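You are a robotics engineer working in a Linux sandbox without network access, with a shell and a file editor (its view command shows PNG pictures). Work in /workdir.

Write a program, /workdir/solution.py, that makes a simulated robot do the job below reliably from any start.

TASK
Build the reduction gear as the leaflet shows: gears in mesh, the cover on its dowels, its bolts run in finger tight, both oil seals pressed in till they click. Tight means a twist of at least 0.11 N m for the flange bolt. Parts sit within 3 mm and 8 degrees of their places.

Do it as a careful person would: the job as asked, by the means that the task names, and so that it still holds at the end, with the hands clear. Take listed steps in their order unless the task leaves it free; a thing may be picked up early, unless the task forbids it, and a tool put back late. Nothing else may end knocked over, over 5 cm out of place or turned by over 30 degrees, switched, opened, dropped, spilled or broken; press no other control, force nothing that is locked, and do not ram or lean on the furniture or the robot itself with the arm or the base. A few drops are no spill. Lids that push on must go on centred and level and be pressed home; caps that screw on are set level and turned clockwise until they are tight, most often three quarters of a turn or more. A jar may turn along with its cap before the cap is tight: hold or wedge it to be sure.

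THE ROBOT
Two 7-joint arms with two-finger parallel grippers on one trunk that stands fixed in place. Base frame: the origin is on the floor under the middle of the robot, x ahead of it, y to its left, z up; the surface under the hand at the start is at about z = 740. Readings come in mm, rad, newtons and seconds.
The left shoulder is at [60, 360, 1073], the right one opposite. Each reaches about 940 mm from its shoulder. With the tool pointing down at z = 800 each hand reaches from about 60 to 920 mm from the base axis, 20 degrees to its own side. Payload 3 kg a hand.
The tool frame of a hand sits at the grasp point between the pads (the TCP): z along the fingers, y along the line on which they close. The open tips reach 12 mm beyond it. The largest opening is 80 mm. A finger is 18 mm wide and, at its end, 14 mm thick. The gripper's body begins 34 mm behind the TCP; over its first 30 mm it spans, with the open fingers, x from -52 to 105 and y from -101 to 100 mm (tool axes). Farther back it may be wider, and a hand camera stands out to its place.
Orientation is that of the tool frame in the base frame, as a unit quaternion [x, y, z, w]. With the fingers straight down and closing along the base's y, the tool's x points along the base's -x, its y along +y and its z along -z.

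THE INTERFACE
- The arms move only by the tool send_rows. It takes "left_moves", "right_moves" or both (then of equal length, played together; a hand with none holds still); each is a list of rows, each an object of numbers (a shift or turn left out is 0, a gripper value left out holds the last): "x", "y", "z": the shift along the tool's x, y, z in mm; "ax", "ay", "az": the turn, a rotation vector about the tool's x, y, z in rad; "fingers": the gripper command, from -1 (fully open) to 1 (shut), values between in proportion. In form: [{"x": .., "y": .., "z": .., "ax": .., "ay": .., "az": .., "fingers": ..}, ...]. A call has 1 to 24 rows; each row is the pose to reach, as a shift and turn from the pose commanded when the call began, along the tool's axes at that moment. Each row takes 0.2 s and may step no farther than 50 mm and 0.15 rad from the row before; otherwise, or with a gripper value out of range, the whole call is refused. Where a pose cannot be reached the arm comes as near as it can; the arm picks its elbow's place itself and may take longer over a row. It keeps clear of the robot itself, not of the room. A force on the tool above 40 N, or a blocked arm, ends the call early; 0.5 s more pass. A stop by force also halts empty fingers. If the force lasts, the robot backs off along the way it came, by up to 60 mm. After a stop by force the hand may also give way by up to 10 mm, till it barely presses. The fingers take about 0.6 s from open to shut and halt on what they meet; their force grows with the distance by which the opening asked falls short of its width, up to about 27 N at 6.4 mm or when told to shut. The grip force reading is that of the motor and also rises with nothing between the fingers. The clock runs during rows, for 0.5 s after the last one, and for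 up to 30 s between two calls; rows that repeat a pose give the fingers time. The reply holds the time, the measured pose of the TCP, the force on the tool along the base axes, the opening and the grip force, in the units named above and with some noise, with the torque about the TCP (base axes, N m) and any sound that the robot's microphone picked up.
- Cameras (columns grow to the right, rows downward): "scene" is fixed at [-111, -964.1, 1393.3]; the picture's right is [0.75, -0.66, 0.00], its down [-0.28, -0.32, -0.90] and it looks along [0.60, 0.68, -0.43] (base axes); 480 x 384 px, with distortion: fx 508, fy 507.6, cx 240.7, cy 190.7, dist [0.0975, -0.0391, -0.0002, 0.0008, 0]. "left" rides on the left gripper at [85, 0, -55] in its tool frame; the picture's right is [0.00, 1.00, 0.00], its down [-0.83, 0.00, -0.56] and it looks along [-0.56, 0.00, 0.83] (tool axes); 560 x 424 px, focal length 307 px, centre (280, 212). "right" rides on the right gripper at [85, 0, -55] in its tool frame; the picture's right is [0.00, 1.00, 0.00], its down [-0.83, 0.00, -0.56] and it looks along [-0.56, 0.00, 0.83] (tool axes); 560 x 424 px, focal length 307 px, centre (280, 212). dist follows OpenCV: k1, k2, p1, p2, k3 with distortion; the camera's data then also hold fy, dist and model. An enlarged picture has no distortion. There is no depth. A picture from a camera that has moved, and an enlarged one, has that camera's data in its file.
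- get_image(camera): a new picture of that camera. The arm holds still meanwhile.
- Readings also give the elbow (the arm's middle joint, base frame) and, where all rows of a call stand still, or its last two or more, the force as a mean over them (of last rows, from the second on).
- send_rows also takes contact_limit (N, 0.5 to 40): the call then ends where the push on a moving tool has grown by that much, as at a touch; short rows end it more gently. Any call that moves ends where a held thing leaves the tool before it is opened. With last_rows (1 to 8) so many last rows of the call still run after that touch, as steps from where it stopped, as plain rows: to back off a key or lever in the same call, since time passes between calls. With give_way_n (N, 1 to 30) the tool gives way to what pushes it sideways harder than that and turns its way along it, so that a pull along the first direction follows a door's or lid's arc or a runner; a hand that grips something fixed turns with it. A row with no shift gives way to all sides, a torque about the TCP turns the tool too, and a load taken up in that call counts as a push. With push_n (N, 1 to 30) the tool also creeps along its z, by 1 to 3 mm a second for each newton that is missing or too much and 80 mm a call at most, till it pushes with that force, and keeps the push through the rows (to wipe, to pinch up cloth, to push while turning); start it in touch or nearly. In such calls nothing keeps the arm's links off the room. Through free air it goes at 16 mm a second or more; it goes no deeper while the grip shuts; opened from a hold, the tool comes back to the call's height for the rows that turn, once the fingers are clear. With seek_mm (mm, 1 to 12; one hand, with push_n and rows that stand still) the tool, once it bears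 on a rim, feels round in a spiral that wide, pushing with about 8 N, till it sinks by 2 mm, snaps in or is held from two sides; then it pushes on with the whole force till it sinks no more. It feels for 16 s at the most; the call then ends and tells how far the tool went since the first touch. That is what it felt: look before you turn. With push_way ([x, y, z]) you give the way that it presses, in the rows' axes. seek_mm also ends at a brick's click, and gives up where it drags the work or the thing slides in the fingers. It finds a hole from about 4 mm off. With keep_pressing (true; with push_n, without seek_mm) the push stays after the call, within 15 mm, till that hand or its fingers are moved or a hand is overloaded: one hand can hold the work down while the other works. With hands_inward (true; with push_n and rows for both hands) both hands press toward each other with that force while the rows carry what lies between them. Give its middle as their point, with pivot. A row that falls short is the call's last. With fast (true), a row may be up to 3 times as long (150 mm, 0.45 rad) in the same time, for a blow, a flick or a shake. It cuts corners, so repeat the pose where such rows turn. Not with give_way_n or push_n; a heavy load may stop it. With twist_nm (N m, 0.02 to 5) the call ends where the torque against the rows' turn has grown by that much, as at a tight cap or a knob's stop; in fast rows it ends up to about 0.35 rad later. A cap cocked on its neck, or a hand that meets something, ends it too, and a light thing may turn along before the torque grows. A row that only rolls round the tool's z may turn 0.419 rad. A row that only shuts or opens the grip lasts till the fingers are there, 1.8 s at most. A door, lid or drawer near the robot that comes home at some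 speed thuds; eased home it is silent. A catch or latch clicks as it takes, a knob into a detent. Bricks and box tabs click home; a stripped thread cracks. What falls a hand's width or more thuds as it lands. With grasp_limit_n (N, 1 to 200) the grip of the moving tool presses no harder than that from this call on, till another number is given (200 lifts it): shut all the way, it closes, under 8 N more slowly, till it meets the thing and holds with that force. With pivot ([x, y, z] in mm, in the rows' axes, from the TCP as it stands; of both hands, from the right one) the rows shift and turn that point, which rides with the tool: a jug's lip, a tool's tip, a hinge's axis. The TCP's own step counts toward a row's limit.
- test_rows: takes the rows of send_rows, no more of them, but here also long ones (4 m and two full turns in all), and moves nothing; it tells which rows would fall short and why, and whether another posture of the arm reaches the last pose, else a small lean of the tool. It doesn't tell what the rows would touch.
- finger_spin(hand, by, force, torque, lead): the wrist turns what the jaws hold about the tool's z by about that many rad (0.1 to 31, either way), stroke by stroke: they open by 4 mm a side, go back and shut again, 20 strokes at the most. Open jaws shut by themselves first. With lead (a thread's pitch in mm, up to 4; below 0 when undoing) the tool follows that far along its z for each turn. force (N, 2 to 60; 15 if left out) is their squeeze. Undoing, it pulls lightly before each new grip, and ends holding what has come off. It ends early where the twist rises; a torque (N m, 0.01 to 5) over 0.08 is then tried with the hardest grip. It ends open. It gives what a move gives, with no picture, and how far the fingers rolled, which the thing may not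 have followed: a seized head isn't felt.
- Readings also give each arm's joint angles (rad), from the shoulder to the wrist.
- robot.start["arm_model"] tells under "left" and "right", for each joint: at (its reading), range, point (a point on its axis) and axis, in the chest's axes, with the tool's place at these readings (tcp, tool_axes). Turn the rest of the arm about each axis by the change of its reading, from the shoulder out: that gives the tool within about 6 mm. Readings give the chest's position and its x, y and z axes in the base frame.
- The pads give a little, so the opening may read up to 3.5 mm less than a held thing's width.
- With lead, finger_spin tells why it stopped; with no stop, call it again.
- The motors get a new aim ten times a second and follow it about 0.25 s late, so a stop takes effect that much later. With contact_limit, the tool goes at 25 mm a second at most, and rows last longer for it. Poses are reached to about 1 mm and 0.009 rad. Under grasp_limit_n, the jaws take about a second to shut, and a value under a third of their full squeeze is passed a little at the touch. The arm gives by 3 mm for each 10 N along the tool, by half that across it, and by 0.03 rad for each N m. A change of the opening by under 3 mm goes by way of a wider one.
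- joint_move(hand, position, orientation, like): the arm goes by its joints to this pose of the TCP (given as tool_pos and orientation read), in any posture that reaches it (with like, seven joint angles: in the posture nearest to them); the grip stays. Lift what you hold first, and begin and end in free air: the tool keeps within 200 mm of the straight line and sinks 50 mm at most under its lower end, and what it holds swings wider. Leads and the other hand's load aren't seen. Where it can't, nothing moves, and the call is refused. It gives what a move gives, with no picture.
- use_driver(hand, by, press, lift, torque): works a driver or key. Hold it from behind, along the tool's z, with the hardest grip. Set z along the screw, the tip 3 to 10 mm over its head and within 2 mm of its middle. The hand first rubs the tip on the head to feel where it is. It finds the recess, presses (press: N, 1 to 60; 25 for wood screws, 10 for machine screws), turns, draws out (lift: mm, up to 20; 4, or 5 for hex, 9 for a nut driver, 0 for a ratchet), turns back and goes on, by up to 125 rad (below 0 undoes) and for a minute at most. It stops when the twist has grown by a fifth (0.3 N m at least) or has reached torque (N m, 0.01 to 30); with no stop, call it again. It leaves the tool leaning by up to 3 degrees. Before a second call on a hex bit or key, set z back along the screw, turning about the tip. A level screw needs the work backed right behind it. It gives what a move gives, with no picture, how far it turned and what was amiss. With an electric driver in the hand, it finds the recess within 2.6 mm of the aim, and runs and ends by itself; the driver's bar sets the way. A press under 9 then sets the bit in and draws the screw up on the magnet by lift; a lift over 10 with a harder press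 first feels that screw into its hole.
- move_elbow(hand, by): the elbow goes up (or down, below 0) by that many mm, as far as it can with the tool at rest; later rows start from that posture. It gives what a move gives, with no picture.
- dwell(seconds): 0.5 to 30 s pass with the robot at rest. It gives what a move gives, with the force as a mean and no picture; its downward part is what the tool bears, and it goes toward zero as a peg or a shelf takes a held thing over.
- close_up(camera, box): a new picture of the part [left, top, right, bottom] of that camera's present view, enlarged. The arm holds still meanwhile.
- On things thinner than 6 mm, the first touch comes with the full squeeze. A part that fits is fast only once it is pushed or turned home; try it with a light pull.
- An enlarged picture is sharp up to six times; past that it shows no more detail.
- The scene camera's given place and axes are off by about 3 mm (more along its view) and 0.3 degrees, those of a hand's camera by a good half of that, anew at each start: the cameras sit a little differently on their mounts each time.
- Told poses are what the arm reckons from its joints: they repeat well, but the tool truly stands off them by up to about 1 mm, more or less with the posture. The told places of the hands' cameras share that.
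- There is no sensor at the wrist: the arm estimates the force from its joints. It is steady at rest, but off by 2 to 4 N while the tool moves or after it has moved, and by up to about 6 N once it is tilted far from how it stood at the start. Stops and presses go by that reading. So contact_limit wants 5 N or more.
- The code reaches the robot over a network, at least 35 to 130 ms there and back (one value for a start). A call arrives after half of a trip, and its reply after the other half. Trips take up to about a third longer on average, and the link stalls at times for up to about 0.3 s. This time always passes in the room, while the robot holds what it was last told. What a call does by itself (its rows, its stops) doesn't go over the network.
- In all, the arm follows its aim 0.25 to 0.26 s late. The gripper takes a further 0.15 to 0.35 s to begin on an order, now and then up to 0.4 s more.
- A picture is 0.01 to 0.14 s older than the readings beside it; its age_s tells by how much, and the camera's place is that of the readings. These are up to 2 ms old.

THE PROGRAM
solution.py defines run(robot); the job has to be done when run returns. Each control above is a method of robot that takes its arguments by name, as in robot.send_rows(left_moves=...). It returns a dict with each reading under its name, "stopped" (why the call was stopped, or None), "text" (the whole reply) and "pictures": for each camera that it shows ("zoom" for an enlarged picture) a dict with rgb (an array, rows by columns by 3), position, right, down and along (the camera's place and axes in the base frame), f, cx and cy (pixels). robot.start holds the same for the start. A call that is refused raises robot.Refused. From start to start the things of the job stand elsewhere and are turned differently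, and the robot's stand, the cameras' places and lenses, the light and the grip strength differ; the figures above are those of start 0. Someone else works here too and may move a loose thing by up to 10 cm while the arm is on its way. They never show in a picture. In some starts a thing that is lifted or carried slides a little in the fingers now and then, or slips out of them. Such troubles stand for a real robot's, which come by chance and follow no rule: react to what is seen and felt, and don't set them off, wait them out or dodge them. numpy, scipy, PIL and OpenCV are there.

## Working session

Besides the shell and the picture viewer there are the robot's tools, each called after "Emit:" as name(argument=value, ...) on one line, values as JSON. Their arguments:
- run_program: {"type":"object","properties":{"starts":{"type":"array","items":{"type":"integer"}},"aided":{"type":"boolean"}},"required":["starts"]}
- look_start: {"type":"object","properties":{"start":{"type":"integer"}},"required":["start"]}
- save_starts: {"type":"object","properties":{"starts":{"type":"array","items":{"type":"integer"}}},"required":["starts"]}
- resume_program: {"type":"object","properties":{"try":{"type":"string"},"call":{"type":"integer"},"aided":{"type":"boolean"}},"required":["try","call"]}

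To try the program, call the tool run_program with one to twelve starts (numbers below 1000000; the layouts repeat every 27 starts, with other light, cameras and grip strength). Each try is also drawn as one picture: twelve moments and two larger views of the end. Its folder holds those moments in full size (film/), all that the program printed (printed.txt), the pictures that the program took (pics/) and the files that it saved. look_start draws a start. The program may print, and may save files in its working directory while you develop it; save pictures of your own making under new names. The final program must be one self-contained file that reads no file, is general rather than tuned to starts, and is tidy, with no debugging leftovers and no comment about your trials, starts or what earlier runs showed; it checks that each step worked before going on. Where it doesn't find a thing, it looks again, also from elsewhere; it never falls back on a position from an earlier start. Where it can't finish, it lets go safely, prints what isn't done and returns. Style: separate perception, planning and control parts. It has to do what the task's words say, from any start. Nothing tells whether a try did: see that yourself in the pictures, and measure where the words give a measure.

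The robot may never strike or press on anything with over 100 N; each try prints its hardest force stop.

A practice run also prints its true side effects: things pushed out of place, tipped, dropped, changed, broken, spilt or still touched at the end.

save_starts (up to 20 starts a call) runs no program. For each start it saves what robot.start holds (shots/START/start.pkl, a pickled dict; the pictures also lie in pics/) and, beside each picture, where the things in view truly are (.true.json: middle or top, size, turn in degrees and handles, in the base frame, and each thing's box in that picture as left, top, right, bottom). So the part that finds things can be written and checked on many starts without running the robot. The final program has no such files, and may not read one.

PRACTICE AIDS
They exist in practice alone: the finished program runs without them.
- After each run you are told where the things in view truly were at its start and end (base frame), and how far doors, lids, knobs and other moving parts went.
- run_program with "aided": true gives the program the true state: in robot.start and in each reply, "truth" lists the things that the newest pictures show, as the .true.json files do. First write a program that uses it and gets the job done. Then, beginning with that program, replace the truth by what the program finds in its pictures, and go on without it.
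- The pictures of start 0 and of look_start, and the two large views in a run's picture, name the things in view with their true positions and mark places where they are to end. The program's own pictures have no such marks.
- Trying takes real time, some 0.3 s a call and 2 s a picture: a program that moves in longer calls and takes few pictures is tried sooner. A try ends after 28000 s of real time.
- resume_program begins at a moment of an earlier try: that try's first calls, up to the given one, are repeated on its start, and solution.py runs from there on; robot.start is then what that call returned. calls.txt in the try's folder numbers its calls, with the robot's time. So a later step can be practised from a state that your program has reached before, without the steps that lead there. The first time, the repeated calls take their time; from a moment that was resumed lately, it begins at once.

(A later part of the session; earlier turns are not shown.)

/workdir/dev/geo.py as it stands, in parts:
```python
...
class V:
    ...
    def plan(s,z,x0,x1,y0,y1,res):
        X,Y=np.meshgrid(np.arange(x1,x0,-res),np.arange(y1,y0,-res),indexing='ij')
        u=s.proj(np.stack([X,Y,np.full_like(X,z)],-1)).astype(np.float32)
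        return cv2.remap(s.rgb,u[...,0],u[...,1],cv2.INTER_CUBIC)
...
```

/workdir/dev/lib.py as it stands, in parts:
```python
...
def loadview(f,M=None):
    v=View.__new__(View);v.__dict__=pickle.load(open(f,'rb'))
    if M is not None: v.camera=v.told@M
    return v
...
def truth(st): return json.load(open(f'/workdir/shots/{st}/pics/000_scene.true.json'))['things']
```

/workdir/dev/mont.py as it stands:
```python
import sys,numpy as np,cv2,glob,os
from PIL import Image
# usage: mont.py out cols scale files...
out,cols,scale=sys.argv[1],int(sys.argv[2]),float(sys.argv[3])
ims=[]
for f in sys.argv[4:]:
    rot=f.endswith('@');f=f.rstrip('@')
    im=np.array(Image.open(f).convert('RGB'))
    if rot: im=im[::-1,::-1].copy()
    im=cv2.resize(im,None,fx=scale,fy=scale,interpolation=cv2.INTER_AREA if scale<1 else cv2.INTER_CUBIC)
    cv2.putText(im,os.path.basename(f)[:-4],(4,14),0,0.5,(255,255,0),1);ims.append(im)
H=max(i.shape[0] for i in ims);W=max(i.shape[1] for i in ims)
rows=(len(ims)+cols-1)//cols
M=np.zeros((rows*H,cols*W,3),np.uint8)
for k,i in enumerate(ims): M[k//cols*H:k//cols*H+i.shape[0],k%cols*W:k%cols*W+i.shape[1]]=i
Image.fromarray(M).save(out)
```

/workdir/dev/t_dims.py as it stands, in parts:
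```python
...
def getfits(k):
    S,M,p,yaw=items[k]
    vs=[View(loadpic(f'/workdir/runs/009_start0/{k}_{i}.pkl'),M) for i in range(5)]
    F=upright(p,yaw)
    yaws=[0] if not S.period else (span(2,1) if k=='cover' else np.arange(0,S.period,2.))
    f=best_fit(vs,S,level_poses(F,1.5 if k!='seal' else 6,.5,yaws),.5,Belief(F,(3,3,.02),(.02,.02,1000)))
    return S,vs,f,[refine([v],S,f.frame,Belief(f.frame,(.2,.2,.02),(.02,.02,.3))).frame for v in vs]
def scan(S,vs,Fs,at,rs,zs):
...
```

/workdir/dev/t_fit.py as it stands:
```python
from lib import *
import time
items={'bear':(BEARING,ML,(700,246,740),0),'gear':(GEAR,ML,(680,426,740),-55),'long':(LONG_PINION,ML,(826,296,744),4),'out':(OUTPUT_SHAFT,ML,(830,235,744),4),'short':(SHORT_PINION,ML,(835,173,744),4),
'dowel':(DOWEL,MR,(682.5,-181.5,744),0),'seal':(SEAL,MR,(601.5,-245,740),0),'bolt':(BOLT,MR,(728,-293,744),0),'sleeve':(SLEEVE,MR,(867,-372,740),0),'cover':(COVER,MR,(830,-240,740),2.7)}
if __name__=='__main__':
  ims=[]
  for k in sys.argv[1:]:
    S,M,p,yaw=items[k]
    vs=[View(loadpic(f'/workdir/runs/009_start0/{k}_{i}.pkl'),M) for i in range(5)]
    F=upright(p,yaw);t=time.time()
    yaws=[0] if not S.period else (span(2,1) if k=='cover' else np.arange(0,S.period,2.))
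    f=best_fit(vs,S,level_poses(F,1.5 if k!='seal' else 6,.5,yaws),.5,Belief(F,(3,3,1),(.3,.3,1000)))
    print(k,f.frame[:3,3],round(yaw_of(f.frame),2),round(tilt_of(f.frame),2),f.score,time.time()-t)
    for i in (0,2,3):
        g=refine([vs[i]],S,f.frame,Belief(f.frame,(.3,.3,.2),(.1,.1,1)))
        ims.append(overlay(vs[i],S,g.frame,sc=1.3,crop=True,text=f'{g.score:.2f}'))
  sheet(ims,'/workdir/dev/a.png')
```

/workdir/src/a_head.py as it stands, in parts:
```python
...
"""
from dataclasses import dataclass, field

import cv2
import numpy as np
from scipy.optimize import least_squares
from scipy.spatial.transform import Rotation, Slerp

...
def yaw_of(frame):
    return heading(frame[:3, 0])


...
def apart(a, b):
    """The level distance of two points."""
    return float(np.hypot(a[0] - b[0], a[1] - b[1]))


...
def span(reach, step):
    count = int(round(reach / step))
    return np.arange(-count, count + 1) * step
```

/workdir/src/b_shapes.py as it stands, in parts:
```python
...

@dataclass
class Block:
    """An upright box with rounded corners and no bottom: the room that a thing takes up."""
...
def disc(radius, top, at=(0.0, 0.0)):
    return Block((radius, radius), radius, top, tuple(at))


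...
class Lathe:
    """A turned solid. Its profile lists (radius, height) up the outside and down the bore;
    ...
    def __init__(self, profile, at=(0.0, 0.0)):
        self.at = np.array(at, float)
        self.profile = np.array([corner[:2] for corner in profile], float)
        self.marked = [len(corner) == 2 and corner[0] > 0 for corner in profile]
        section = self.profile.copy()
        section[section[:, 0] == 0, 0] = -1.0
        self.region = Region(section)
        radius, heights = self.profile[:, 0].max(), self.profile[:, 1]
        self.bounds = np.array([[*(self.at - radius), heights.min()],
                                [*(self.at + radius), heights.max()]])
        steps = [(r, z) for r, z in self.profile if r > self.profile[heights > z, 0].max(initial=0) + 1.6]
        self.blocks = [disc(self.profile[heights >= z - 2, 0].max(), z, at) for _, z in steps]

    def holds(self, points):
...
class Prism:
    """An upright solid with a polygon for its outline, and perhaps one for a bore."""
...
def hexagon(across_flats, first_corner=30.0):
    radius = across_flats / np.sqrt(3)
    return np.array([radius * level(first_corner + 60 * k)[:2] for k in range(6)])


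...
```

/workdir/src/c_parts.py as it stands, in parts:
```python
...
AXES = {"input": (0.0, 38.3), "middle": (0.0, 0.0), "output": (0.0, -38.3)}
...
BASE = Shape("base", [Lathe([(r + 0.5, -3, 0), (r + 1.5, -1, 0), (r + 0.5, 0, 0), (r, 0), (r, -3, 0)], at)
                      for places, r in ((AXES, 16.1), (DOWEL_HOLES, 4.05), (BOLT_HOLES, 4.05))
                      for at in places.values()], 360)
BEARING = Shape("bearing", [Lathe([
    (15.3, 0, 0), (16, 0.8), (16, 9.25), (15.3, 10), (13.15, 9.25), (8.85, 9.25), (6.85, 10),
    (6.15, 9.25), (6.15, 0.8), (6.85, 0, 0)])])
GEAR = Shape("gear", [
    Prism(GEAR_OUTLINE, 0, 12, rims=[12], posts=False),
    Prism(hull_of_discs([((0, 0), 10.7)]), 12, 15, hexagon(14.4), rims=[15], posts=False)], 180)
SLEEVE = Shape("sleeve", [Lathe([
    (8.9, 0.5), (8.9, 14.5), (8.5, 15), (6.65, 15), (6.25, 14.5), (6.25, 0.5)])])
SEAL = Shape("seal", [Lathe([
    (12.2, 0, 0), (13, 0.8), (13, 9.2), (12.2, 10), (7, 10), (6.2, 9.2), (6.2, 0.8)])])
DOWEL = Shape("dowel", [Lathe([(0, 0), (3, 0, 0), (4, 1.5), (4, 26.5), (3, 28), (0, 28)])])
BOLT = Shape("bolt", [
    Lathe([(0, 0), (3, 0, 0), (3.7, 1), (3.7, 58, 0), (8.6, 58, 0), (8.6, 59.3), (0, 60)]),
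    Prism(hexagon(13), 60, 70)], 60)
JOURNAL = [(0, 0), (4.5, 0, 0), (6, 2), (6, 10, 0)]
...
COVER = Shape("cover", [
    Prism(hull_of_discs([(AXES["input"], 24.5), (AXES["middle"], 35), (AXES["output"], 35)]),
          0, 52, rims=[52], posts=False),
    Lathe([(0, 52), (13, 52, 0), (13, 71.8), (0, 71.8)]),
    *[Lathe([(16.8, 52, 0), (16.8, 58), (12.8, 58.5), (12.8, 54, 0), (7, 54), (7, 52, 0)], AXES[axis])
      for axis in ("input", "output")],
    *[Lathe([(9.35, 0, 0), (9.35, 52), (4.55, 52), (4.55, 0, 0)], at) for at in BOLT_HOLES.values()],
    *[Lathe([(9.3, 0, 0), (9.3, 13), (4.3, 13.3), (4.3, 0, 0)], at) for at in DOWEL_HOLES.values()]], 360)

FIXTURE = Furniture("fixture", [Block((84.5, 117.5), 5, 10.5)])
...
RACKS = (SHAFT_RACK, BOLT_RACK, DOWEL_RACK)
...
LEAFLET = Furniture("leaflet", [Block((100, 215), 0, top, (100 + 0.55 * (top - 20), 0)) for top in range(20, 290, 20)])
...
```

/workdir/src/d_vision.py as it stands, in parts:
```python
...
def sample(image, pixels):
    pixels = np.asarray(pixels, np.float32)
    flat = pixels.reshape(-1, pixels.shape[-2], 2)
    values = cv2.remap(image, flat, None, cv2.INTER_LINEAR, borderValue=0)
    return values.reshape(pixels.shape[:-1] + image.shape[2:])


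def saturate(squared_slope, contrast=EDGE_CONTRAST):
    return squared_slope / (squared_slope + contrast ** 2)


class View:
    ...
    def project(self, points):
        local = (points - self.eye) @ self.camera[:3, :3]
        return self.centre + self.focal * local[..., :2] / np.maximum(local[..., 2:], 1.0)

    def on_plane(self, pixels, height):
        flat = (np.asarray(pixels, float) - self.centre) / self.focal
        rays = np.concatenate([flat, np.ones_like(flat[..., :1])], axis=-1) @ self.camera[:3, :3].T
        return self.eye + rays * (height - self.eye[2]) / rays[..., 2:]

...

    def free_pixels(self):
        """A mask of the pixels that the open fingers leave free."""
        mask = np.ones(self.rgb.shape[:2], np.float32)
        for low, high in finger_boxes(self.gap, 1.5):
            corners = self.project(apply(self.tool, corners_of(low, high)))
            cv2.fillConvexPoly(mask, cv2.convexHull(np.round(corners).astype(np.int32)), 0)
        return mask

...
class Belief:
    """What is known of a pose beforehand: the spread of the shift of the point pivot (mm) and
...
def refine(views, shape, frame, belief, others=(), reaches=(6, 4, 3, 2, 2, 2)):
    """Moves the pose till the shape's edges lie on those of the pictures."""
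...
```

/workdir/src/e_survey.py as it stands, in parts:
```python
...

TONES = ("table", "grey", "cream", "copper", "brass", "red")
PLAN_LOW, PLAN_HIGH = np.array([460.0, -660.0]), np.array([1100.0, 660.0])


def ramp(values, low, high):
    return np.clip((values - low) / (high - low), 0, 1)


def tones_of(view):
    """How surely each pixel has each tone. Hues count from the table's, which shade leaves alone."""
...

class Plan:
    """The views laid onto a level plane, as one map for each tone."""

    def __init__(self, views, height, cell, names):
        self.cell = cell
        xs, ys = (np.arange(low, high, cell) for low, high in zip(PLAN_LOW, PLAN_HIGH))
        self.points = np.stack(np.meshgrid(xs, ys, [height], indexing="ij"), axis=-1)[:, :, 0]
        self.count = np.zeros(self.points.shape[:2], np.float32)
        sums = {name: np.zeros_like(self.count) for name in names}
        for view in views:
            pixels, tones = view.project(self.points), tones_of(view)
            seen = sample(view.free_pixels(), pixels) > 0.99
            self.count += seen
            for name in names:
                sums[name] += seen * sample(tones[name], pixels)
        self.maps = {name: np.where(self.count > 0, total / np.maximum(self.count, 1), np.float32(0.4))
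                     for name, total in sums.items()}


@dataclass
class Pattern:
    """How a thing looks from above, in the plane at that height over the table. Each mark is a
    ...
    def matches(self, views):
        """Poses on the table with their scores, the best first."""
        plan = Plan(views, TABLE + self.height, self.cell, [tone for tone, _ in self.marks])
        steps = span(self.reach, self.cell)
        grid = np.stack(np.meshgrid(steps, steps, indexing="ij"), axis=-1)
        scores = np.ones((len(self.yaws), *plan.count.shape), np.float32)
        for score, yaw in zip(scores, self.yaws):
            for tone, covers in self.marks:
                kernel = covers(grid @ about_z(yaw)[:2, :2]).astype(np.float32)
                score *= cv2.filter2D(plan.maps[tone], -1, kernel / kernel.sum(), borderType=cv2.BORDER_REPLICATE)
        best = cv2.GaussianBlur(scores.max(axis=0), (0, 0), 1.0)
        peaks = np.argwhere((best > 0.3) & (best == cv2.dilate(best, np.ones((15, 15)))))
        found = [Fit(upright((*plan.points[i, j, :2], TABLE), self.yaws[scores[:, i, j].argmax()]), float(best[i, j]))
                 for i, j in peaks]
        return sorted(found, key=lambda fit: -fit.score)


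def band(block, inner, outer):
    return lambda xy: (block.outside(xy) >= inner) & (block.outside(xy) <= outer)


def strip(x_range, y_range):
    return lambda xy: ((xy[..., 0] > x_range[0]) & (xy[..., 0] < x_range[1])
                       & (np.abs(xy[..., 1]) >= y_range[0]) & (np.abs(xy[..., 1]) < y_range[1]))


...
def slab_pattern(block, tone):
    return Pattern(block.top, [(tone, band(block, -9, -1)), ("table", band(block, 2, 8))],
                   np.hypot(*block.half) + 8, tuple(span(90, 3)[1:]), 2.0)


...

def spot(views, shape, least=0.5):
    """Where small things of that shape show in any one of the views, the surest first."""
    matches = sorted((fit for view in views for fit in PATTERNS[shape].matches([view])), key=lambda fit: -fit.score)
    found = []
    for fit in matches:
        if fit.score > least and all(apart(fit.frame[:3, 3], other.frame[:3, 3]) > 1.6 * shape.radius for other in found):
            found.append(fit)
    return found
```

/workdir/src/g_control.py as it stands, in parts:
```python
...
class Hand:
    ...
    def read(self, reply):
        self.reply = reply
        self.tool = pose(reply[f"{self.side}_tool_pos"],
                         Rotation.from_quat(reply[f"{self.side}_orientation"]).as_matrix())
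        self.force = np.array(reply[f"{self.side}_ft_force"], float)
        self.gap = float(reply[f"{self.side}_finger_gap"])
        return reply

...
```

```bash
cd /workdir/dev; cat > t_survey.py <<'E'
from lib import *
import time
cal=pickle.load(open('cal.pkl','rb'))
def views(st,h): 
    c,b,d=cal[st,h];return [loadview(f'{d}/{h}_s{k}.pkl',c) for k in range(4)]
def show(fs,T=None):
    o=[]
    for f in fs:
        e='' if not T else '/e%.0f'%min(apart(f.frame[:3,3],t['centre']) for t in T)
        o.append('(%.0f,%.0f,%.0f)%.2f%s'%(*f.frame[:2,3],yaw_of(f.frame),f.score,e))
    return ' '.join(o)
if __name__=='__main__':
  for st in map(int,sys.argv[1:]):
    vs=views(st,'left')+views(st,'right');T=truth(st);t=time.time();print('==',st)
    for S in (BEARING,GEAR,SEAL,SLEEVE,COVER):
        print('  ',S.name,show(spot(vs,S,.3),[a for a in T if S.name in a['name']]))
    t1=time.time()
    for S in (FIXTURE,*RACKS,LEAFLET): print('  ',S.name,show(PATTERNS[S].matches(vs)[:3]))
    print(round(t1-t,1),round(time.time()-t1,1))
E
python t_survey.py 0 3 5 7
```

```text
== 0
   bearing (624,212,0)0.99/e1 (586,314,0)0.99/e3 (620,61,0)0.99/e1 (700,247,0)0.99/e1 (766,180,0)0.99/e1 (682,179,0)0.99/e2 (838,-315,0)0.56/e435 (877,-223,0)0.50/e384 (680,606,0)0.48/e309 (878,-181,0)0.48/e354 (796,-227,0)0.47/e338 (795,-188,0)0.46/e305 (638,-224,0)0.46/e287 (695,428,0)0.45/e159 (845,-152,0)0.45/e311 (831,-176,0)0.44/e318 (794,-260,0)0.44/e366 (843,428,0)0.44/e231 (840,-352,0)0.44/e469 (666,421,0)0.44/e135 (703,563,0)0.43/e277 (669,372,0)0.42/e102 (734,269,0)0.41/e41 (836,359,0)0.40/e177 (867,440,0)0.39/e256 (814,-294,0)0.39/e405 (867,-274,0)0.38/e417 (722,194,0)0.38/e42 (625,318,0)0.37/e39 (645,623,0)0.37/e317 (774,-476,0)0.37/e560 (863,-326,0)0.37/e458 (520,-36,0)0.36/e140 (849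,-203,0)0.36/e350 (560,-190,0)0.35/e259 (520,224,0)0.35/e106 (839,329,0)0.35/e162 (691,325,0)0.35/e80 (601,452,0)0.34/e142 (555,255,0)0.34/e64 (604,-299,0)0.34/e361 (676,-532,0)0.34/e597 (521,32,0)0.34/e103 (773,-423,0)0.33/e509 (626,-545,0)0.33/e607 (521,58,0)0.33/e99 (521,316,0)0.33/e66 (639,375,0)0.33/e82 (606,-384,0)0.33/e446 (676,-460,0)0.32/e525 (675,-117,0)0.32/e187 (792,-534,0)0.32/e620 (608,-195,0)0.32/e257 (651,120,0)0.32/e66 (555,228,0)0.31/e72 (522,625,0)0.31/e321 (687,138,0)0.31/e43 (762,-591,0)0.31/e668 (697,367,0)0.31/e121 (850,143,0)0.31/e93 (555,176,0)0.30/e79 (740,-382,0)0.30/e460 (698,-584,0)0.30/e651 (675,-616,0)0.30/e680 (750,-453,0)0.30/e531 (672,-573,0)0.30/e637 (521,465,0)0.30/e168
   gear (679,428,0)0.95/e2 (857,433,0)0.92/e1 (838,-167,0)0.56/e81 (833,-300,0)0.51/e53 (866,-228,0)0.40/e42 (807,-219,0)0.40/e35 (770,-452,0)0.39/e213 (555,243,0)0.39/e222 (635,338,0)0.39/e99 (690,596,0)0.38/e170 (595,-296,0)0.38/e238 (577,305,0)0.36/e159 (722,214,0)0.36/e216 (567,-208,0)0.35/e264 (734,285,0)0.34/e151 (691,252,0)0.34/e174 (623,-197,0)0.34/e211 (752,177,0)0.33/e259 (676,-471,0)0.33/e271 (621,-485,0)0.32/e315 (633,218,0)0.32/e213 (697,338,0)0.31/e90 (686,155,0)0.31/e271 (518,610,0)0.31/e245 (786,-543,0)0.31/e299 (692,-566,0)0.31/e347 (664,-125,0)0.31/e204 (626,54,0)0.30/e362 (601,-429,0)0.30/e291
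   seal (602,-245,0)0.96 (586,-350,0)0.94
   sleeve (867,-371,0)0.90/e2 (675,-238,0)0.51/e236 (670,-174,0)0.50/e281 (698,-235,0)0.49/e219 (693,-397,0)0.49/e177 (732,-267,0)0.47/e172 (852,151,0)0.46/e524 (821,149,0)0.45/e524 (666,-382,0)0.45/e202 (692,-172,0)0.39/e267 (839,321,0)0.39/e695 (808,319,0)0.39/e695 (757,-302,0)0.35/e132 (696,-195,0)0.30/e248
   cover (830,-240,0)0.96/e7 (519,305,0)0.65/e633 (521,95,0)0.62/e460 (520,-97,0)0.61/e343 (520,-298,0)0.50/e312 (821,226,0)0.35/e473 (675,-389,0)0.34/e209
   fixture (788,-4,0)0.70 (756,-38,90)0.34 (756,30,90)0.33
   shaft rack (830,236,3)0.70 (700,-256,15)0.37 (714,-314,-27)0.37
   bolt rack (824,264,3)0.53 (828,222,3)0.51 (706,-334,-27)0.42
   dowel rack (684,-204,6)0.71 (840,176,3)0.40 (812,310,-84)0.38
   leaflet (916,78,-3)3.77 (685,-84,-6)2.07 (751,-153,18)1.94
8.5 10.3
== 3
   bearing (636,197,0)0.99/e3 (591,276,0)0.99/e1 (631,67,0)0.99/e3 (670,133,0)0.99/e2 (658,252,0)0.99/e1 (704,325,0)0.99/e1 (874,-342,0)0.56/e474 (680,603,0)0.50/e280 (874,-201,0)0.49/e360 (927,-255,0)0.48/e436 (927,-213,0)0.48/e406 (641,419,0)0.47/e114 (701,564,0)0.45/e240 (843,-213,0)0.44/e349 (833,405,0)0.43/e152 (613,431,0)0.43/e140 (832,-286,0)0.42/e404 (900,-185,0)0.42/e367 (665,372,0)0.42/e62 (881,-376,0)0.40/e507 (554,253,0)0.39/e44 (848,-317,0)0.39/e439 (650,624,0)0.38/e305 (522,54,0)0.38/e108 (522,-185,0)0.37/e271 (907,-307,0)0.37/e463 (829,337,0)0.37/e126 (725,-277,0)0.37/e354 (637,446,0)0.37/e139 (522,-58,0)0.37/e163 (836,-248,0)0.37/e374 (562,-234,0)0.37/e306 (522,-276,0)0.36/e357 (906,-357,0)0.36/e503 (720,283,0)0.35/e44 (555,295,0)0.35/e42 (665,-349,0)0.35/e414 (685,-213,0)0.35/e282 (521,-118,0)0.35/e212 (594,-291,0)0.34/e357 (902,-231,0)0.34/e401 (681,286,0)0.34/e40 (694,366,0)0.34/e43 (582,-530,0)0.34/e596 (620,-495,0)0.34/e559 (520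,223,0)0.34/e89 (520,114,0)0.33/e121 (617,307,0)0.33/e41 (568,-441,0)0.33/e509 (721,193,0)0.33/e77 (607,-376,0)0.33/e441 (724,-234,0)0.33/e312 (523,318,0)0.33/e81 (523,626,0)0.32/e352 (724,-495,0)0.32/e567 (521,465,0)0.32/e203 (637,272,0)0.32/e28 (589,462,0)0.32/e180 (772,-452,0)0.31/e535 (587,233,0)0.31/e42 (591,313,0)0.31/e38 (632,359,0)0.31/e80 (562,-193,0)0.31/e266 (540,554,0)0.31/e282 (946,-94,0)0.31/e353 (747,-522,0)0.31/e598 (753,-590,0)0.31/e665
   gear (629,426,0)0.93/e0 (837,420,0)0.92/e1 (888,-196,0)0.55/e77 (871,-326,0)0.51/e56 (850,-223,0)0.44/e49 (846,-286,0)0.39/e25 (913,-251,0)0.39/e52 (583,265,0)0.38/e167 (701,314,0)0.38/e133 (693,595,0)0.37/e181 (609,323,0)0.37/e105 (720,272,0)0.37/e179 (525,329,0)0.36/e142 (661,136,0)0.35/e292 (622,200,0)0.34/e226 (533,175,0)0.34/e269 (734,-508,0)0.34/e272 (728,-258,0)0.33/e138 (721,207,0)0.32/e238 (570,-288,0)0.32/e296 (581,-458,0)0.32/e341 (525,-70,0)0.32/e394 (956,-86,0)0.32/e205 (530,559,0)0.32/e166 (699,-219,0)0.32/e174 (517,612,0)0.32/e217 (680,371,0)0.31/e75 (528,63,0)0.31/e377 (654,-350,0)0.31/e226 (622,71,0)0.30/e355 (714,547,0)0.30/e148 (529,-177,0)0.30/e349
   seal (705,-176,0)0.96 (595,-337,0)0.94
   sleeve (856,-424,0)0.91/e1 (787,140,0)0.49/e568 (791,308,0)0.44/e735 (824,138,0)0.43/e563 (628,-226,0)0.39/e301 (608,-225,0)0.39/e317 (829,308,0)0.38/e732 (610,-161,0)0.37/e359 (633,-163,0)0.35/e343 (790,270,0)0.33/e697 (789,250,0)0.32/e677 (788,198,0)0.31/e626 (787,170,0)0.31/e598
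   cover (870,-264,0)0.95/e8 (518,305,0)0.71/e672 (521,-107,0)0.62/e381 (519,102,0)0.62/e508 (522,-299,0)0.60/e344 (520,-571,0)0.49/e458 (801,215,0)0.38/e489
   fixture (790,-4,0)0.68 (758,-38,90)0.33 (758,28,90)0.31
   shaft rack (810,224,-3)0.62 (738,-364,0)0.44 (738,-402,0)0.42
   bolt rack (810,254,-3)0.49 (808,196,-3)0.47 (742,-382,0)0.45
   dowel rack (620,-190,-3)0.65 (752,-328,90)0.41 (966,274,-3)0.41
   leaflet (943,102,-3)3.75 (943,-6,0)2.55 (700,-63,-3)2.35
8.0 10.0
== 5
   bearing (585,313,0)0.99/e1 (686,231,0)0.99/e3 (644,168,0)0.99/e4 (695,162,0)0.99/e2 (581,94,0)0.99/e1 (666,92,0)0.99/e0 (866,-319,0)0.55/e457 (873,-356,0)0.54/e494 (879,-181,0)0.49/e346 (930,-193,0)0.49/e388 (930,-234,0)0.48/e419 (623,396,0)0.46/e92 (847,-185,0)0.45/e331 (830,-258,0)0.45/e387 (897,402,0)0.44/e270 (679,603,0)0.42/e305 (904,-160,0)0.42/e347 (641,-224,0)0.39/e317 (844,-295,0)0.39/e426 (609,423,0)0.39/e113 (840,-224,0)0.38/e361 (520,324,0)0.38/e67 (520,224,0)0.38/e110 (676,-122,0)0.37/e214 (773,-478,0)0.37/e580 (905,-207,0)0.37/e383 (903,-283,0)0.37/e444 (904,-330,0)0.36/e484 (520,464,0)0.36/e166 (521,36,0)0.36/e84 (627,316,0)0.36/e41 (751,-457,0)0.36/e556 (725,-496,0)0.35/e591 (735,207,0)0.35/e57 (679,-535,0)0.35/e627 (557,175,0)0.35/e85 (723,-627,0)0.34/e721 (519,618,0)0.34/e313 (834,379,0)0.34/e208 (522,-62,0)0.33/e167 (718,286,0)0.33/e62 (607,-301,0)0.33/e396 (554,254,0)0.32/e66 (519,379,0)0.32/e95 (746,-524,0)0.32/e621 (640,-402,0)0.32/e495 (652,322,0)0.32/e67 (569,-350,0)0.32/e444 (551,226,0)0.32/e93 (559,-192,0)0.32/e287 (558,-234,0)0.32/e329 (690,322,0)0.31/e88 (647,123,0)0.31/e36 (522,-34,0)0.31/e141 (626,-541,0)0.31/e634 (679,282,0)0.31/e48 (685,-214,0)0.31/e307 (521,559,0)0.31/e255 (711,-457,0)0.30/e551 (811,164,0)0.30/e114
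   gear (611,404,0)0.94/e2 (904,415,0)0.91/e0 (892,-172,0)0.55/e80 (861,-306,0)0.50/e59 (852,-198,0)0.45/e51 (688,155,0)0.42/e261 (844,-262,0)0.39/e26 (558,241,0)0.39/e173 (917,-227,0)0.38/e56 (766,-459,0)0.38/e234 (683,244,0)0.37/e176 (669,290,0)0.36/e128 (509,606,0)0.36/e226 (576,303,0)0.36/e109 (898,-277,0)0.35/e45 (658,85,0)0.35/e323 (604,-298,0)0.35/e266 (622,-487,0)0.34/e342 (569,93,0)0.34/e315 (511,368,0)0.34/e109 (569,-219,0)0.33/e297 (637,331,0)0.33/e78 (736,214,0)0.33/e227 (718,273,0)0.32/e169 (734,-510,0)0.31/e294 (638,161,0)0.31/e245 (540,173,0)0.31/e243 (672,-610,0)0.31/e411 (690,-569,0)0.30/e366
   seal (744,-233,0)0.96 (599,-381,0)0.94
   sleeve (826,-402,0)0.88/e1 (621,-122,0)0.50/e346 (639,-132,0)0.50/e327 (610,-192,0)0.50/e300 (592,-181,0)0.49/e320 (662,-283,0)0.43/e201 (698,-408,0)0.43/e127 (805,342,0)0.42/e743 (781,171,0)0.40/e574 (811,169,0)0.39/e570 (835,338,0)0.39/e739 (717,-400,0)0.38/e108 (716,-368,0)0.33/e114 (694,-293,0)0.31/e170 (700,-313,0)0.31/e153
   cover (870,-243,0)0.97/e6 (518,297,0)0.62/e645 (705,-402,0)0.62/e223 (519,99,0)0.62/e489 (519,-299,0)0.54/e350 (519,-93,0)0.54/e379 (748,284,0)0.32/e544 (519,-520,0)0.31/e441
   fixture (788,-6,0)0.69 (756,28,90)0.34 (820,28,90)0.32
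   shaft rack (808,256,-9)0.63 (684,-322,18)0.41 (696,-360,18)0.39
   bolt rack (810,282,-6)0.53 (802,226,-9)0.50 (690,-342,15)0.46
   dowel rack (616,-156,-27)0.66 (806,196,-9)0.41 (804,332,84)0.38
   leaflet (748,162,-15)2.25 (703,-27,3)2.16 (706,78,0)2.04
7.1 10.2
== 7
   bearing (603,120,0)1.00/e1 (666,120,0)1.00/e0 (583,27,0)1.00/e1 (673,185,0)0.99/e2 (675,342,0)0.99/e2 (603,295,0)0.99/e2 (903,-357,0)0.55/e501 (897,-181,0)0.51/e378 (680,605,0)0.50/e263 (894,-321,0)0.49/e468 (955,-233,0)0.48/e455 (953,-192,0)0.48/e424 (703,433,0)0.45/e96 (852,-261,0)0.45/e396 (830,419,0)0.44/e175 (885,190,0)0.44/e214 (924,345,0)0.44/e251 (869,-189,0)0.43/e360 (674,440,0)0.43/e98 (926,-162,0)0.40/e384 (923,266,0)0.39/e261 (855,430,0)0.39/e202 (630,-427,0)0.39/e458 (868,-297,0)0.38/e433 (562,-235,0)0.38/e264 (522,228,0)0.37/e104 (859,-224,0)0.37/e374 (522,38,0)0.37/e61 (931,-285,0)0.37/e469 (567,-347,0)0.36/e375 (641,-224,0)0.36/e259 (724,-491,0)0.35/e538 (635,322,0)0.35/e43 (579,-530,0)0.35/e558 (558,295,0)0.35/e45 (927,-207,0)0.34/e417 (587,-423,0)0.34/e451 (933,-330,0)0.34/e501 (606,334,0)0.34/e41 (570,-475,0)0.34/e503 (694,-419,0)0.34/e461 (606,-385,0)0.33/e414 (724,-233,0)0.33/e297 (524,322,0)0.33/e84 (720,288,0)0.33/e72 (711,-453,0)0.33/e498 (522,624,0)0.33/e320 (600,451,0)0.33/e131 (556,255,0)0.33/e60 (828,148,0)0.32/e162 (735,-529,0)0.32/e578 (671,371,0)0.32/e29 (521,468,0)0.32/e193 (640,275,0)0.32/e41 (746,-592,0)0.32/e641 (632,355,0)0.31/e43 (665,-368,0)0.31/e405 (649,627,0)0.31/e286 (556,229,0)0.31/e79 (547,-281,0)0.30/e311 (576,-122,0)0.30/e150
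   gear (688,439,0)0.97/e2 (846,423,0)0.93/e2 (914,-174,0)0.53/e81 (888,-309,0)0.50/e58 (872,-203,0)0.45/e51 (662,334,0)0.42/e106 (943,-240,0)0.38/e56 (558,243,0)0.38/e234 (670,290,0)0.37/e148 (862,-268,0)0.37/e31 (664,110,0)0.35/e328 (605,109,0)0.35/e338 (720,275,0)0.35/e165 (696,-450,0)0.34/e277 (607,-429,0)0.34/e333 (602,279,0)0.34/e180 (512,611,0)0.33/e247 (527,331,0)0.33/e193 (662,-120,0)0.33/e261 (572,27,0)0.32/e421 (573,-487,0)0.32/e394 (569,-224,0)0.32/e320 (535,177,0)0.32/e302 (679,194,0)0.32/e243 (691,596,0)0.31/e159 (562,-289,0)0.31/e328 (531,562,0)0.30/e201 (652,-415,0)0.30/e287 (528,49,0)0.30/e420
   seal (667,-410,0)0.96 (602,-185,0)0.95
   sleeve (691,-303,0)0.94/e1 (773,-349,0)0.52/e94 (684,-145,0)0.52/e159 (672,-211,0)0.51/e95 (745,-343,0)0.51/e67 (693,-214,0)0.51/e90 (708,-149,0)0.49/e156 (783,-212,0)0.47/e130 (799,-220,0)0.47/e137 (766,-224,0)0.45/e110 (776,-365,0)0.41/e105 (822,143,0)0.41/e466 (759,-362,0)0.41/e89 (700,-195,0)0.37/e109 (794,167,0)0.37/e482 (909,303,0)0.33/e645 (880,319,0)0.32/e651 (788,-305,0)0.31/e97 (791,-265,0)0.31/e107 (795,-245,0)0.30/e120 (703,-177,0)0.30/e128 (780,-321,0)0.30/e91
   cover (892,-244,0)0.95/e8 (518,305,0)0.61/e668 (520,104,0)0.61/e511 (520,-93,0)0.59/e400 (521,-300,0)0.53/e370 (712,-270,0)0.45/e177 (871,250,0)0.30/e501
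   fixture (790,-4,0)0.68 (820,30,90)0.33 (758,-38,90)0.32
   shaft rack (854,236,-27)0.65 (770,-302,-9)0.45 (776,-264,-9)0.45
   bolt rack (774,-286,-12)0.49 (864,258,-30)0.43 (838,212,-27)0.42
   dowel rack (690,-178,-9)0.57 (830,180,-27)0.38 (982,144,6)0.36
   leaflet (784,168,-30)2.55 (685,-72,-9)2.22 (874,336,-27)1.91
8.2 11.0
```

```bash
cd /workdir; python - <<'E'
p='src/e_survey.py';s=open(p).read()
i=s.index('class Plan:');j=s.index('@dataclass\nclass Pattern')
s=s[:i]+'''class Plan:
    """The views laid onto a level plane, as one map for each tone: the most that any view shows of it."""

    UNSEEN = 0.4

    def __init__(self, views, height, cell, names):
        rim = np.vstack([view.on_plane(view.size * [(0, 0), (0, 1), (1, 0), (1, 1)], height)[:, :2] for view in views])
        xs, ys = (np.arange(low, high, cell) for low, high in zip(np.maximum(rim.min(axis=0), PLAN_LOW),
                                                                   np.minimum(rim.max(axis=0), PLAN_HIGH)))
        self.points = np.stack(np.meshgrid(xs, ys, [height], indexing="ij"), axis=-1)[:, :, 0]
        self.maps = {name: np.full(self.points.shape[:2], -1, np.float32) for name in names}
        for view in views:
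            pixels = view.project(self.points)
            seen = sample(view.free_pixels, pixels) > 0.99
            for name, values in self.maps.items():
                np.maximum(values, sample(view.tones[name], pixels), out=values, where=seen)
        for values in self.maps.values():
            values[values < 0] = self.UNSEEN


'''+s[j:]
s=s.replace("*plan.count.shape","*plan.points.shape[:2]")
i=s.index('def ramp');j=s.index('class Plan:')
s=s[:i]+s[j:]
s=s.replace('TONES = ("table", "grey", "cream", "copper", "brass", "red")\n','').replace('least=0.5','least=0.7')
open(p,'w').write(s)
p='src/d_vision.py';s=open(p).read()
s=s.replace('''    def free_pixels(self):''','''    @cached_property
    def tones(self):
        """How surely each pixel has each tone. Hues count from the table's, which shade leaves alone."""
        red, green, blue = np.moveaxis(np.log(cv2.GaussianBlur(self.rgb.astype(np.float32), (0, 0), 0.7) + 5), -1, 0)
        warmth, tint = red - blue, green - (red + blue) / 2
        bare = warmth < np.percentile(warmth, 10) + 0.08
        warmth, tint = warmth - np.median(warmth[bare]), tint - np.median(tint[bare])
        thing, warm = ramp(warmth, 0.05, 0.11), ramp(warmth, 0.5, 0.58)
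        return {"table": 1 - thing, "thing": thing, "grey": thing * (1 - ramp(warmth, 0.34, 0.42)),
                "cream": ramp(warmth, 0.29, 0.35) * (1 - warm), "copper": warm * ramp(tint, -0.1, -0.06),
                "brass": ramp(warmth, 0.4, 0.52) * ramp(tint, 0.01, 0.05), "red": warm * ramp(-tint, 0.04, 0.08)}

    @cached_property
    def free_pixels(self):''')
s=s.replace('''def saturate(''','''def ramp(values, low, high):
    return np.clip((values - low) / (high - low), 0, 1)


def saturate(''')
open(p,'w').write(s)
p='src/a_head.py';s=open(p).read()
s=s.replace("from dataclasses import dataclass, field\n","from dataclasses import dataclass, field\nfrom functools import cached_property\n").replace("Rotation, Slerp","Rotation")
open(p,'w').write(s)
p='src/c_parts.py';s=open(p).read()
s=s.replace("(7, 10), (6.2, 9.2), (6.2, 0.8)]","(7.45, 10), (6.6, 9.2), (6.6, 0.8)]")
open(p,'w').write(s)
p='src/b_shapes.py';s=open(p).read()
s=s.replace('''        steps = [(r, z) for r, z in self.profile if r > self.profile[heights > z, 0].max(initial=0) + 1.6]
        self.blocks = [disc(self.profile[heights >= z - 2, 0].max(), z, at) for _, z in steps]
''','''        steps = {z for r, z in self.profile if r > self.profile[heights > z, 0].max(initial=-1) + 1.6}
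        self.blocks = [disc(self.profile[heights >= z - 2, 0].max(), z, at) for z in sorted(steps)]
''')
open(p,'w').write(s)
E
cd dev; sed -i 's/spot(vs,S,.3)/spot(vs,S,.6)/; s/\[:3\]))/[:2]))/' t_survey.py; python t_survey.py 0 4 5 6 7 | grep -v bearing; python - <<'E'
from t_dims import *
S,vs,f,Fs=getfits('cover')
for at in (AXES['input'],AXES['output']):
    rs=np.arange(5,19,.05);zs=np.arange(46,62,.1);A=scan(S,vs,Fs,at,rs,zs)
    pk=np.argwhere((A==maximum_filter(A,9))&(A>.3*A.max()));pk=sorted(pk,key=lambda p:-A[tuple(p)])[:9]
    print(' '.join(f'({rs[j]:.2f},{zs[i]:.1f}):{A[i,j]:.0f}' for i,j in pk))
E
```

```text
== 0
   gear (678,427,0)0.95/e2 (857,433,0)0.92/e2
   seal (602,-245,0)0.96 (586,-350,0)0.95
   sleeve (867,-372,0)0.89/e2
   cover (830,-240,0)0.95/e7 (519,304,0)0.65/e632 (521,95,0)0.61/e460 (520,-97,0)0.60/e342
   fixture (788,-3,0)0.91 (756,-37,90)0.40
   shaft rack (830,234,3)0.83 (714,-318,-27)0.70
   bolt rack (704,-336,-30)0.87 (824,264,3)0.71
   dowel rack (684,-203,6)0.87 (736,-299,24)0.64
   leaflet (916,78,-3)0.96 (697,75,3)0.77
2.0 7.5
== 4
   gear (670,370,0)0.93/e1 (877,444,0)0.93/e2
   seal (589,-264,0)0.97 (579,-383,0)0.93
   sleeve (873,-368,0)0.93/e2
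   cover (847,-238,0)0.95/e6 (520,304,0)0.67/e636 (519,75,0)0.61/e455
   fixture (788,-6,0)0.91 (758,28,90)0.41
   shaft rack (814,243,18)0.86 (694,-331,-6)0.73
   bolt rack (696,-312,-6)0.82 (820,220,15)0.81
   dowel rack (584,-150,12)0.84 (698,-354,-27)0.58
   leaflet (697,72,3)0.84 (673,-267,-6)0.74
1.9 8.6
== 5
   gear (611,404,0)0.94/e2 (904,415,0)0.91/e0
   seal (745,-233,0)0.96 (599,-381,0)0.93
   sleeve (826,-402,0)0.87/e1
   cover (870,-243,0)0.96/e6 (518,297,0)0.61/e645 (518,99,0)0.61/e490
   fixture (790,-7,0)0.93 (820,27,90)0.41
   shaft rack (806,254,-9)0.90 (684,-324,15)0.71
   bolt rack (690,-343,15)0.86 (802,231,-9)0.77
   dowel rack (616,-155,-27)0.90 (684,-305,27)0.58
   leaflet (706,71,0)0.75 (655,-340,24)0.71
2.0 8.5
== 6
   gear (621,388,0)0.96/e4 (831,441,0)0.92/e1
   seal (587,-195,0)0.95 (598,-400,0)0.91
   sleeve (873,-410,0)0.93/e1
   cover (843,-258,0)0.95/e6 (520,295,0)0.60/e645
   fixture (788,-6,0)0.90 (756,-40,90)0.40
   shaft rack (824,257,18)0.91 (728,-343,-9)0.71
   bolt rack (828,237,18)0.82 (814,281,18)0.81
   dowel rack (690,-202,27)0.83 (740,-320,24)0.57
   leaflet (937,124,-9)0.92 (697,70,3)0.79
2.0 8.5
== 7
   gear (688,439,0)0.97/e2 (846,423,0)0.93/e2
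   seal (667,-411,0)0.95 (602,-185,0)0.95
   sleeve (691,-303,0)0.94/e1
   cover (891,-244,0)0.94/e8 (518,305,0)0.61/e668
   fixture (790,-3,0)0.92 (820,31,90)0.41
   shaft rack (854,236,-27)0.87 (770,-300,-9)0.75
   bolt rack (772,-286,-12)0.83 (838,214,-27)0.82
   dowel rack (690,-177,-9)0.87 (764,-341,51)0.62
   leaflet (688,-50,-9)0.77 (664,-269,-3)0.70
1.7 7.7
(7.20,56.5):57 (13.25,60.4):46 (17.45,60.5):39 (6.65,50.1):19 (17.70,56.8):19 (17.20,55.8):19
(7.25,56.5):62 (13.30,60.4):46 (17.35,60.4):40 (6.70,49.9):28 (17.75,57.8):21 (13.10,57.4):20 (15.90,55.1):19
```

```bash
cd /workdir; python - <<'E'
p='src/c_parts.py';s=open(p).read()
s=s.replace('''    *[Lathe([(16.8, 52, 0), (16.8, 58), (12.8, 58.5), (12.8, 54, 0), (7, 54), (7, 52, 0)], AXES[axis])''','''    *[Lathe([(17.4, 52, 0), (17.4, 60.45), (13.28, 60.45), (13.28, 56.5, 0), (7.2, 56.5), (7.2, 52, 0)], AXES[axis])''')
s=s.replace("(9.3, 0, 0), (9.3, 13), (4.3, 13.3), (4.3, 0, 0)","(9.4, 0, 0), (9.4, 13.4), (4.35, 13.4), (4.35, 0, 0)").replace("(13, 71.8), (0, 71.8)","(13, 71.9), (0, 71.9)")
s=s.replace("(8.6, 58, 0), (8.6, 59.3), (0, 60)]),\n    Prism(hexagon(13), 60, 70)]","(8.6, 58, 0), (8.6, 59.2), (8.55, 60.2), (0, 60.2)]),\n    Prism(hexagon(13), 60.2, 70, rims=[70])]")
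open(p,'w').write(s)
p='src/e_survey.py';s=open(p).read()
s=s.replace('''    return Pattern(block.top, [(tone, band(block, -9, -1)), ("table", band(block, 2, 8))],
                   np.hypot(*block.half) + 8, tuple(span(90, 3)[1:]), 2.0)''','''    x, y = block.half
    marks = [(tone, band(block, -9, -1)), ("table", band(block, 2, 8)), ("table", strip((-x, x), (y + 2, y + 9)))]
    return Pattern(block.top, marks, np.hypot(x, y) + 9, tuple(span(90, 3)[1:]), 2.5)''')
open(p,'w').write(s)
E
cd dev; python t_survey.py 0 4 6 7 | grep -E "rack|fix|^[0-9]"; python - <<'E'
from t_dims import *
cal=pickle.load(open('cal.pkl','rb'))
for st,h in ((0,'left'),(3,'right')):
    c,b,d=cal[st,h];vs=[loadview(f'{d}/{h}_c{k}.pkl',c) for k in range(4)]
    Fs=[refine([v],BASE,b,Belief(b,(1,1,.5),(.1,.1,.2))).frame for v in vs]
    for at in (AXES['input'],AXES['middle']):
        rs=np.arange(15,17.5,.05);zs=np.arange(-12,2,.1);A=scan(BASE,vs[1:],Fs[1:],at,rs,zs)
        pk=np.argwhere((A==maximum_filter(A,9))&(A>.1*A.max()));pk=sorted(pk,key=lambda p:-A[tuple(p)])[:4]
        print(' '.join(f'({rs[j]:.2f},{zs[i]:.1f}):{A[i,j]:.1f}' for i,j in pk))
E
python t_fit.py seal cover bolt; cd ..; python dev/mont.py dev/b.png 2 1.2 runs/006_start0/base[0-3].png
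```

```text
   fixture (788,-5,0)0.77 (758,-38,90)0.40
   shaft rack (830,236,3)0.71 (715,-317,-27)0.69
   bolt rack (705,-336,-30)0.74 (680,-229,-3)0.65
   dowel rack (685,-203,6)0.74 (735,-298,21)0.63
1.7 5.9
   fixture (790,-6,0)0.76 (758,-41,90)0.38
   shaft rack (815,242,18)0.76 (695,-330,-6)0.71
   bolt rack (698,-314,-6)0.72 (585,-154,9)0.68
   dowel rack (585,-149,18)0.65 (700,-364,-87)0.57
1.8 7.6
   fixture (788,-5,0)0.74 (758,-40,90)0.39
   shaft rack (825,256,18)0.80 (728,-344,-9)0.69
   bolt rack (725,-364,-9)0.68 (692,-219,24)0.59
   dowel rack (690,-201,27)0.70 (740,-316,39)0.56
1.9 7.1
   fixture (790,-5,0)0.78 (820,30,90)0.41
   shaft rack (852,236,-27)0.76 (770,-302,-9)0.74
   bolt rack (772,-286,-12)0.74 (682,-203,-9)0.57
   dowel rack (690,-178,-9)0.77 (765,-340,54)0.61
1.3 6.1
(16.05,-0.1):32.1 (15.25,-7.6):11.4
(16.00,-0.0):33.0
(16.05,0.1):37.5 (15.40,-2.5):16.3
(16.05,-0.0):37.1
seal [ 601.53 -244.83  739.92] -14.44 0.11 0.5015179543134421 0.5906858444213867
cover [ 830.04 -239.98  739.98] 2.69 0.08 0.7078799561866229 0.9457409381866455
bolt [ 728.08 -292.91  743.89] 31.35 0.1 0.5151734392114625 0.7139618396759033
```

View /workdir/dev/b.png

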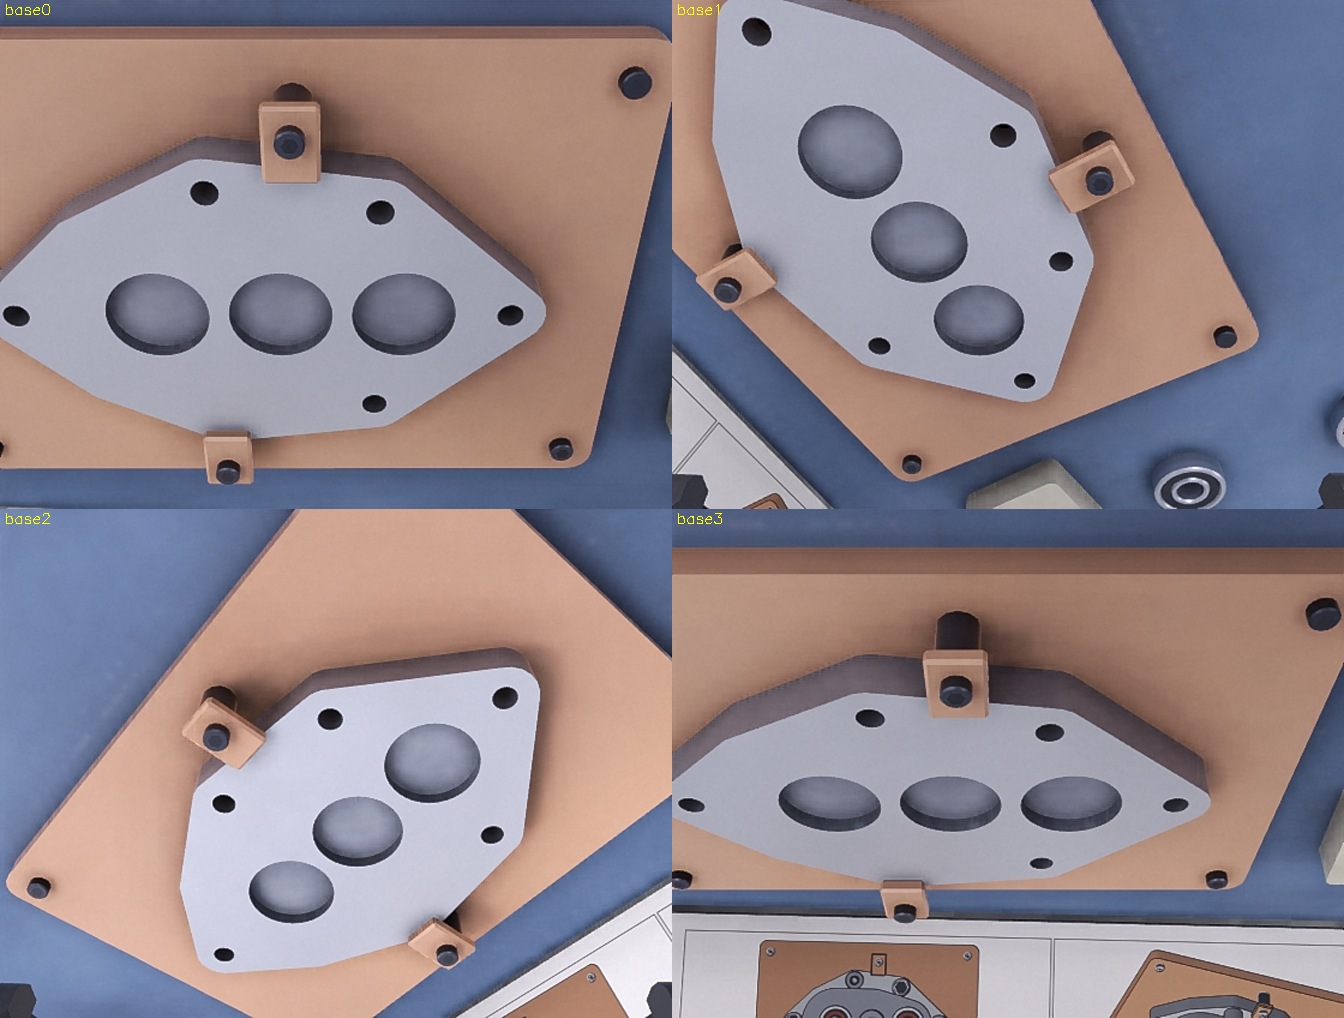

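```bash
cd /workdir; python - <<'E'
p='src/e_survey.py';s=open(p).read()
s=s.replace('''        for values in self.maps.values():
            values[values < 0] = self.UNSEEN
''','''        bare = self.maps["table"]
        self.maps = {name: np.where(bare < 0, self.UNSEEN, bare if name == "table" else np.minimum(values, 1 - bare))
                     for name, values in self.maps.items()}
''').replace("for name in names}","for name in (\"table\", *names)}").replace('as one map for each tone: the most that any view shows of it."""','as one map for each tone. Where any view shows the\n    table, nothing else can be."""')
open(p,'w').write(s)
E
cd dev; python t_survey.py 0 3 4 5 6 7 | grep -E "rack"
```

```text
   shaft rack (830,236,3)0.71 (715,-317,-30)0.61
   bolt rack (705,-336,-30)0.71 (840,256,27)0.35
   dowel rack (682,-203,6)0.74 (835,312,-87)0.46
   shaft rack (810,224,-3)0.76 (738,-401,0)0.64
   bolt rack (740,-383,0)0.65 (818,195,-27)0.34
   dowel rack (620,-190,-3)0.72 (825,300,90)0.46
   shaft rack (815,242,18)0.74 (695,-333,-6)0.63
   bolt rack (698,-314,-6)0.69 (588,-179,12)0.42
   dowel rack (582,-151,15)0.63 (782,314,-72)0.47
   shaft rack (808,254,-9)0.77 (685,-323,15)0.62
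   bolt rack (690,-342,15)0.75 (818,235,-27)0.37
   dowel rack (615,-155,-27)0.75 (828,328,81)0.47
   shaft rack (825,256,18)0.79 (728,-342,-9)0.64
   bolt rack (725,-364,-9)0.67 (828,241,15)0.40
   dowel rack (690,-201,27)0.70 (790,324,-72)0.47
   shaft rack (852,236,-27)0.74 (768,-307,-12)0.59
   bolt rack (772,-286,-12)0.71 (842,224,-27)0.38
   dowel rack (690,-178,-9)0.76 (900,297,63)0.47
```

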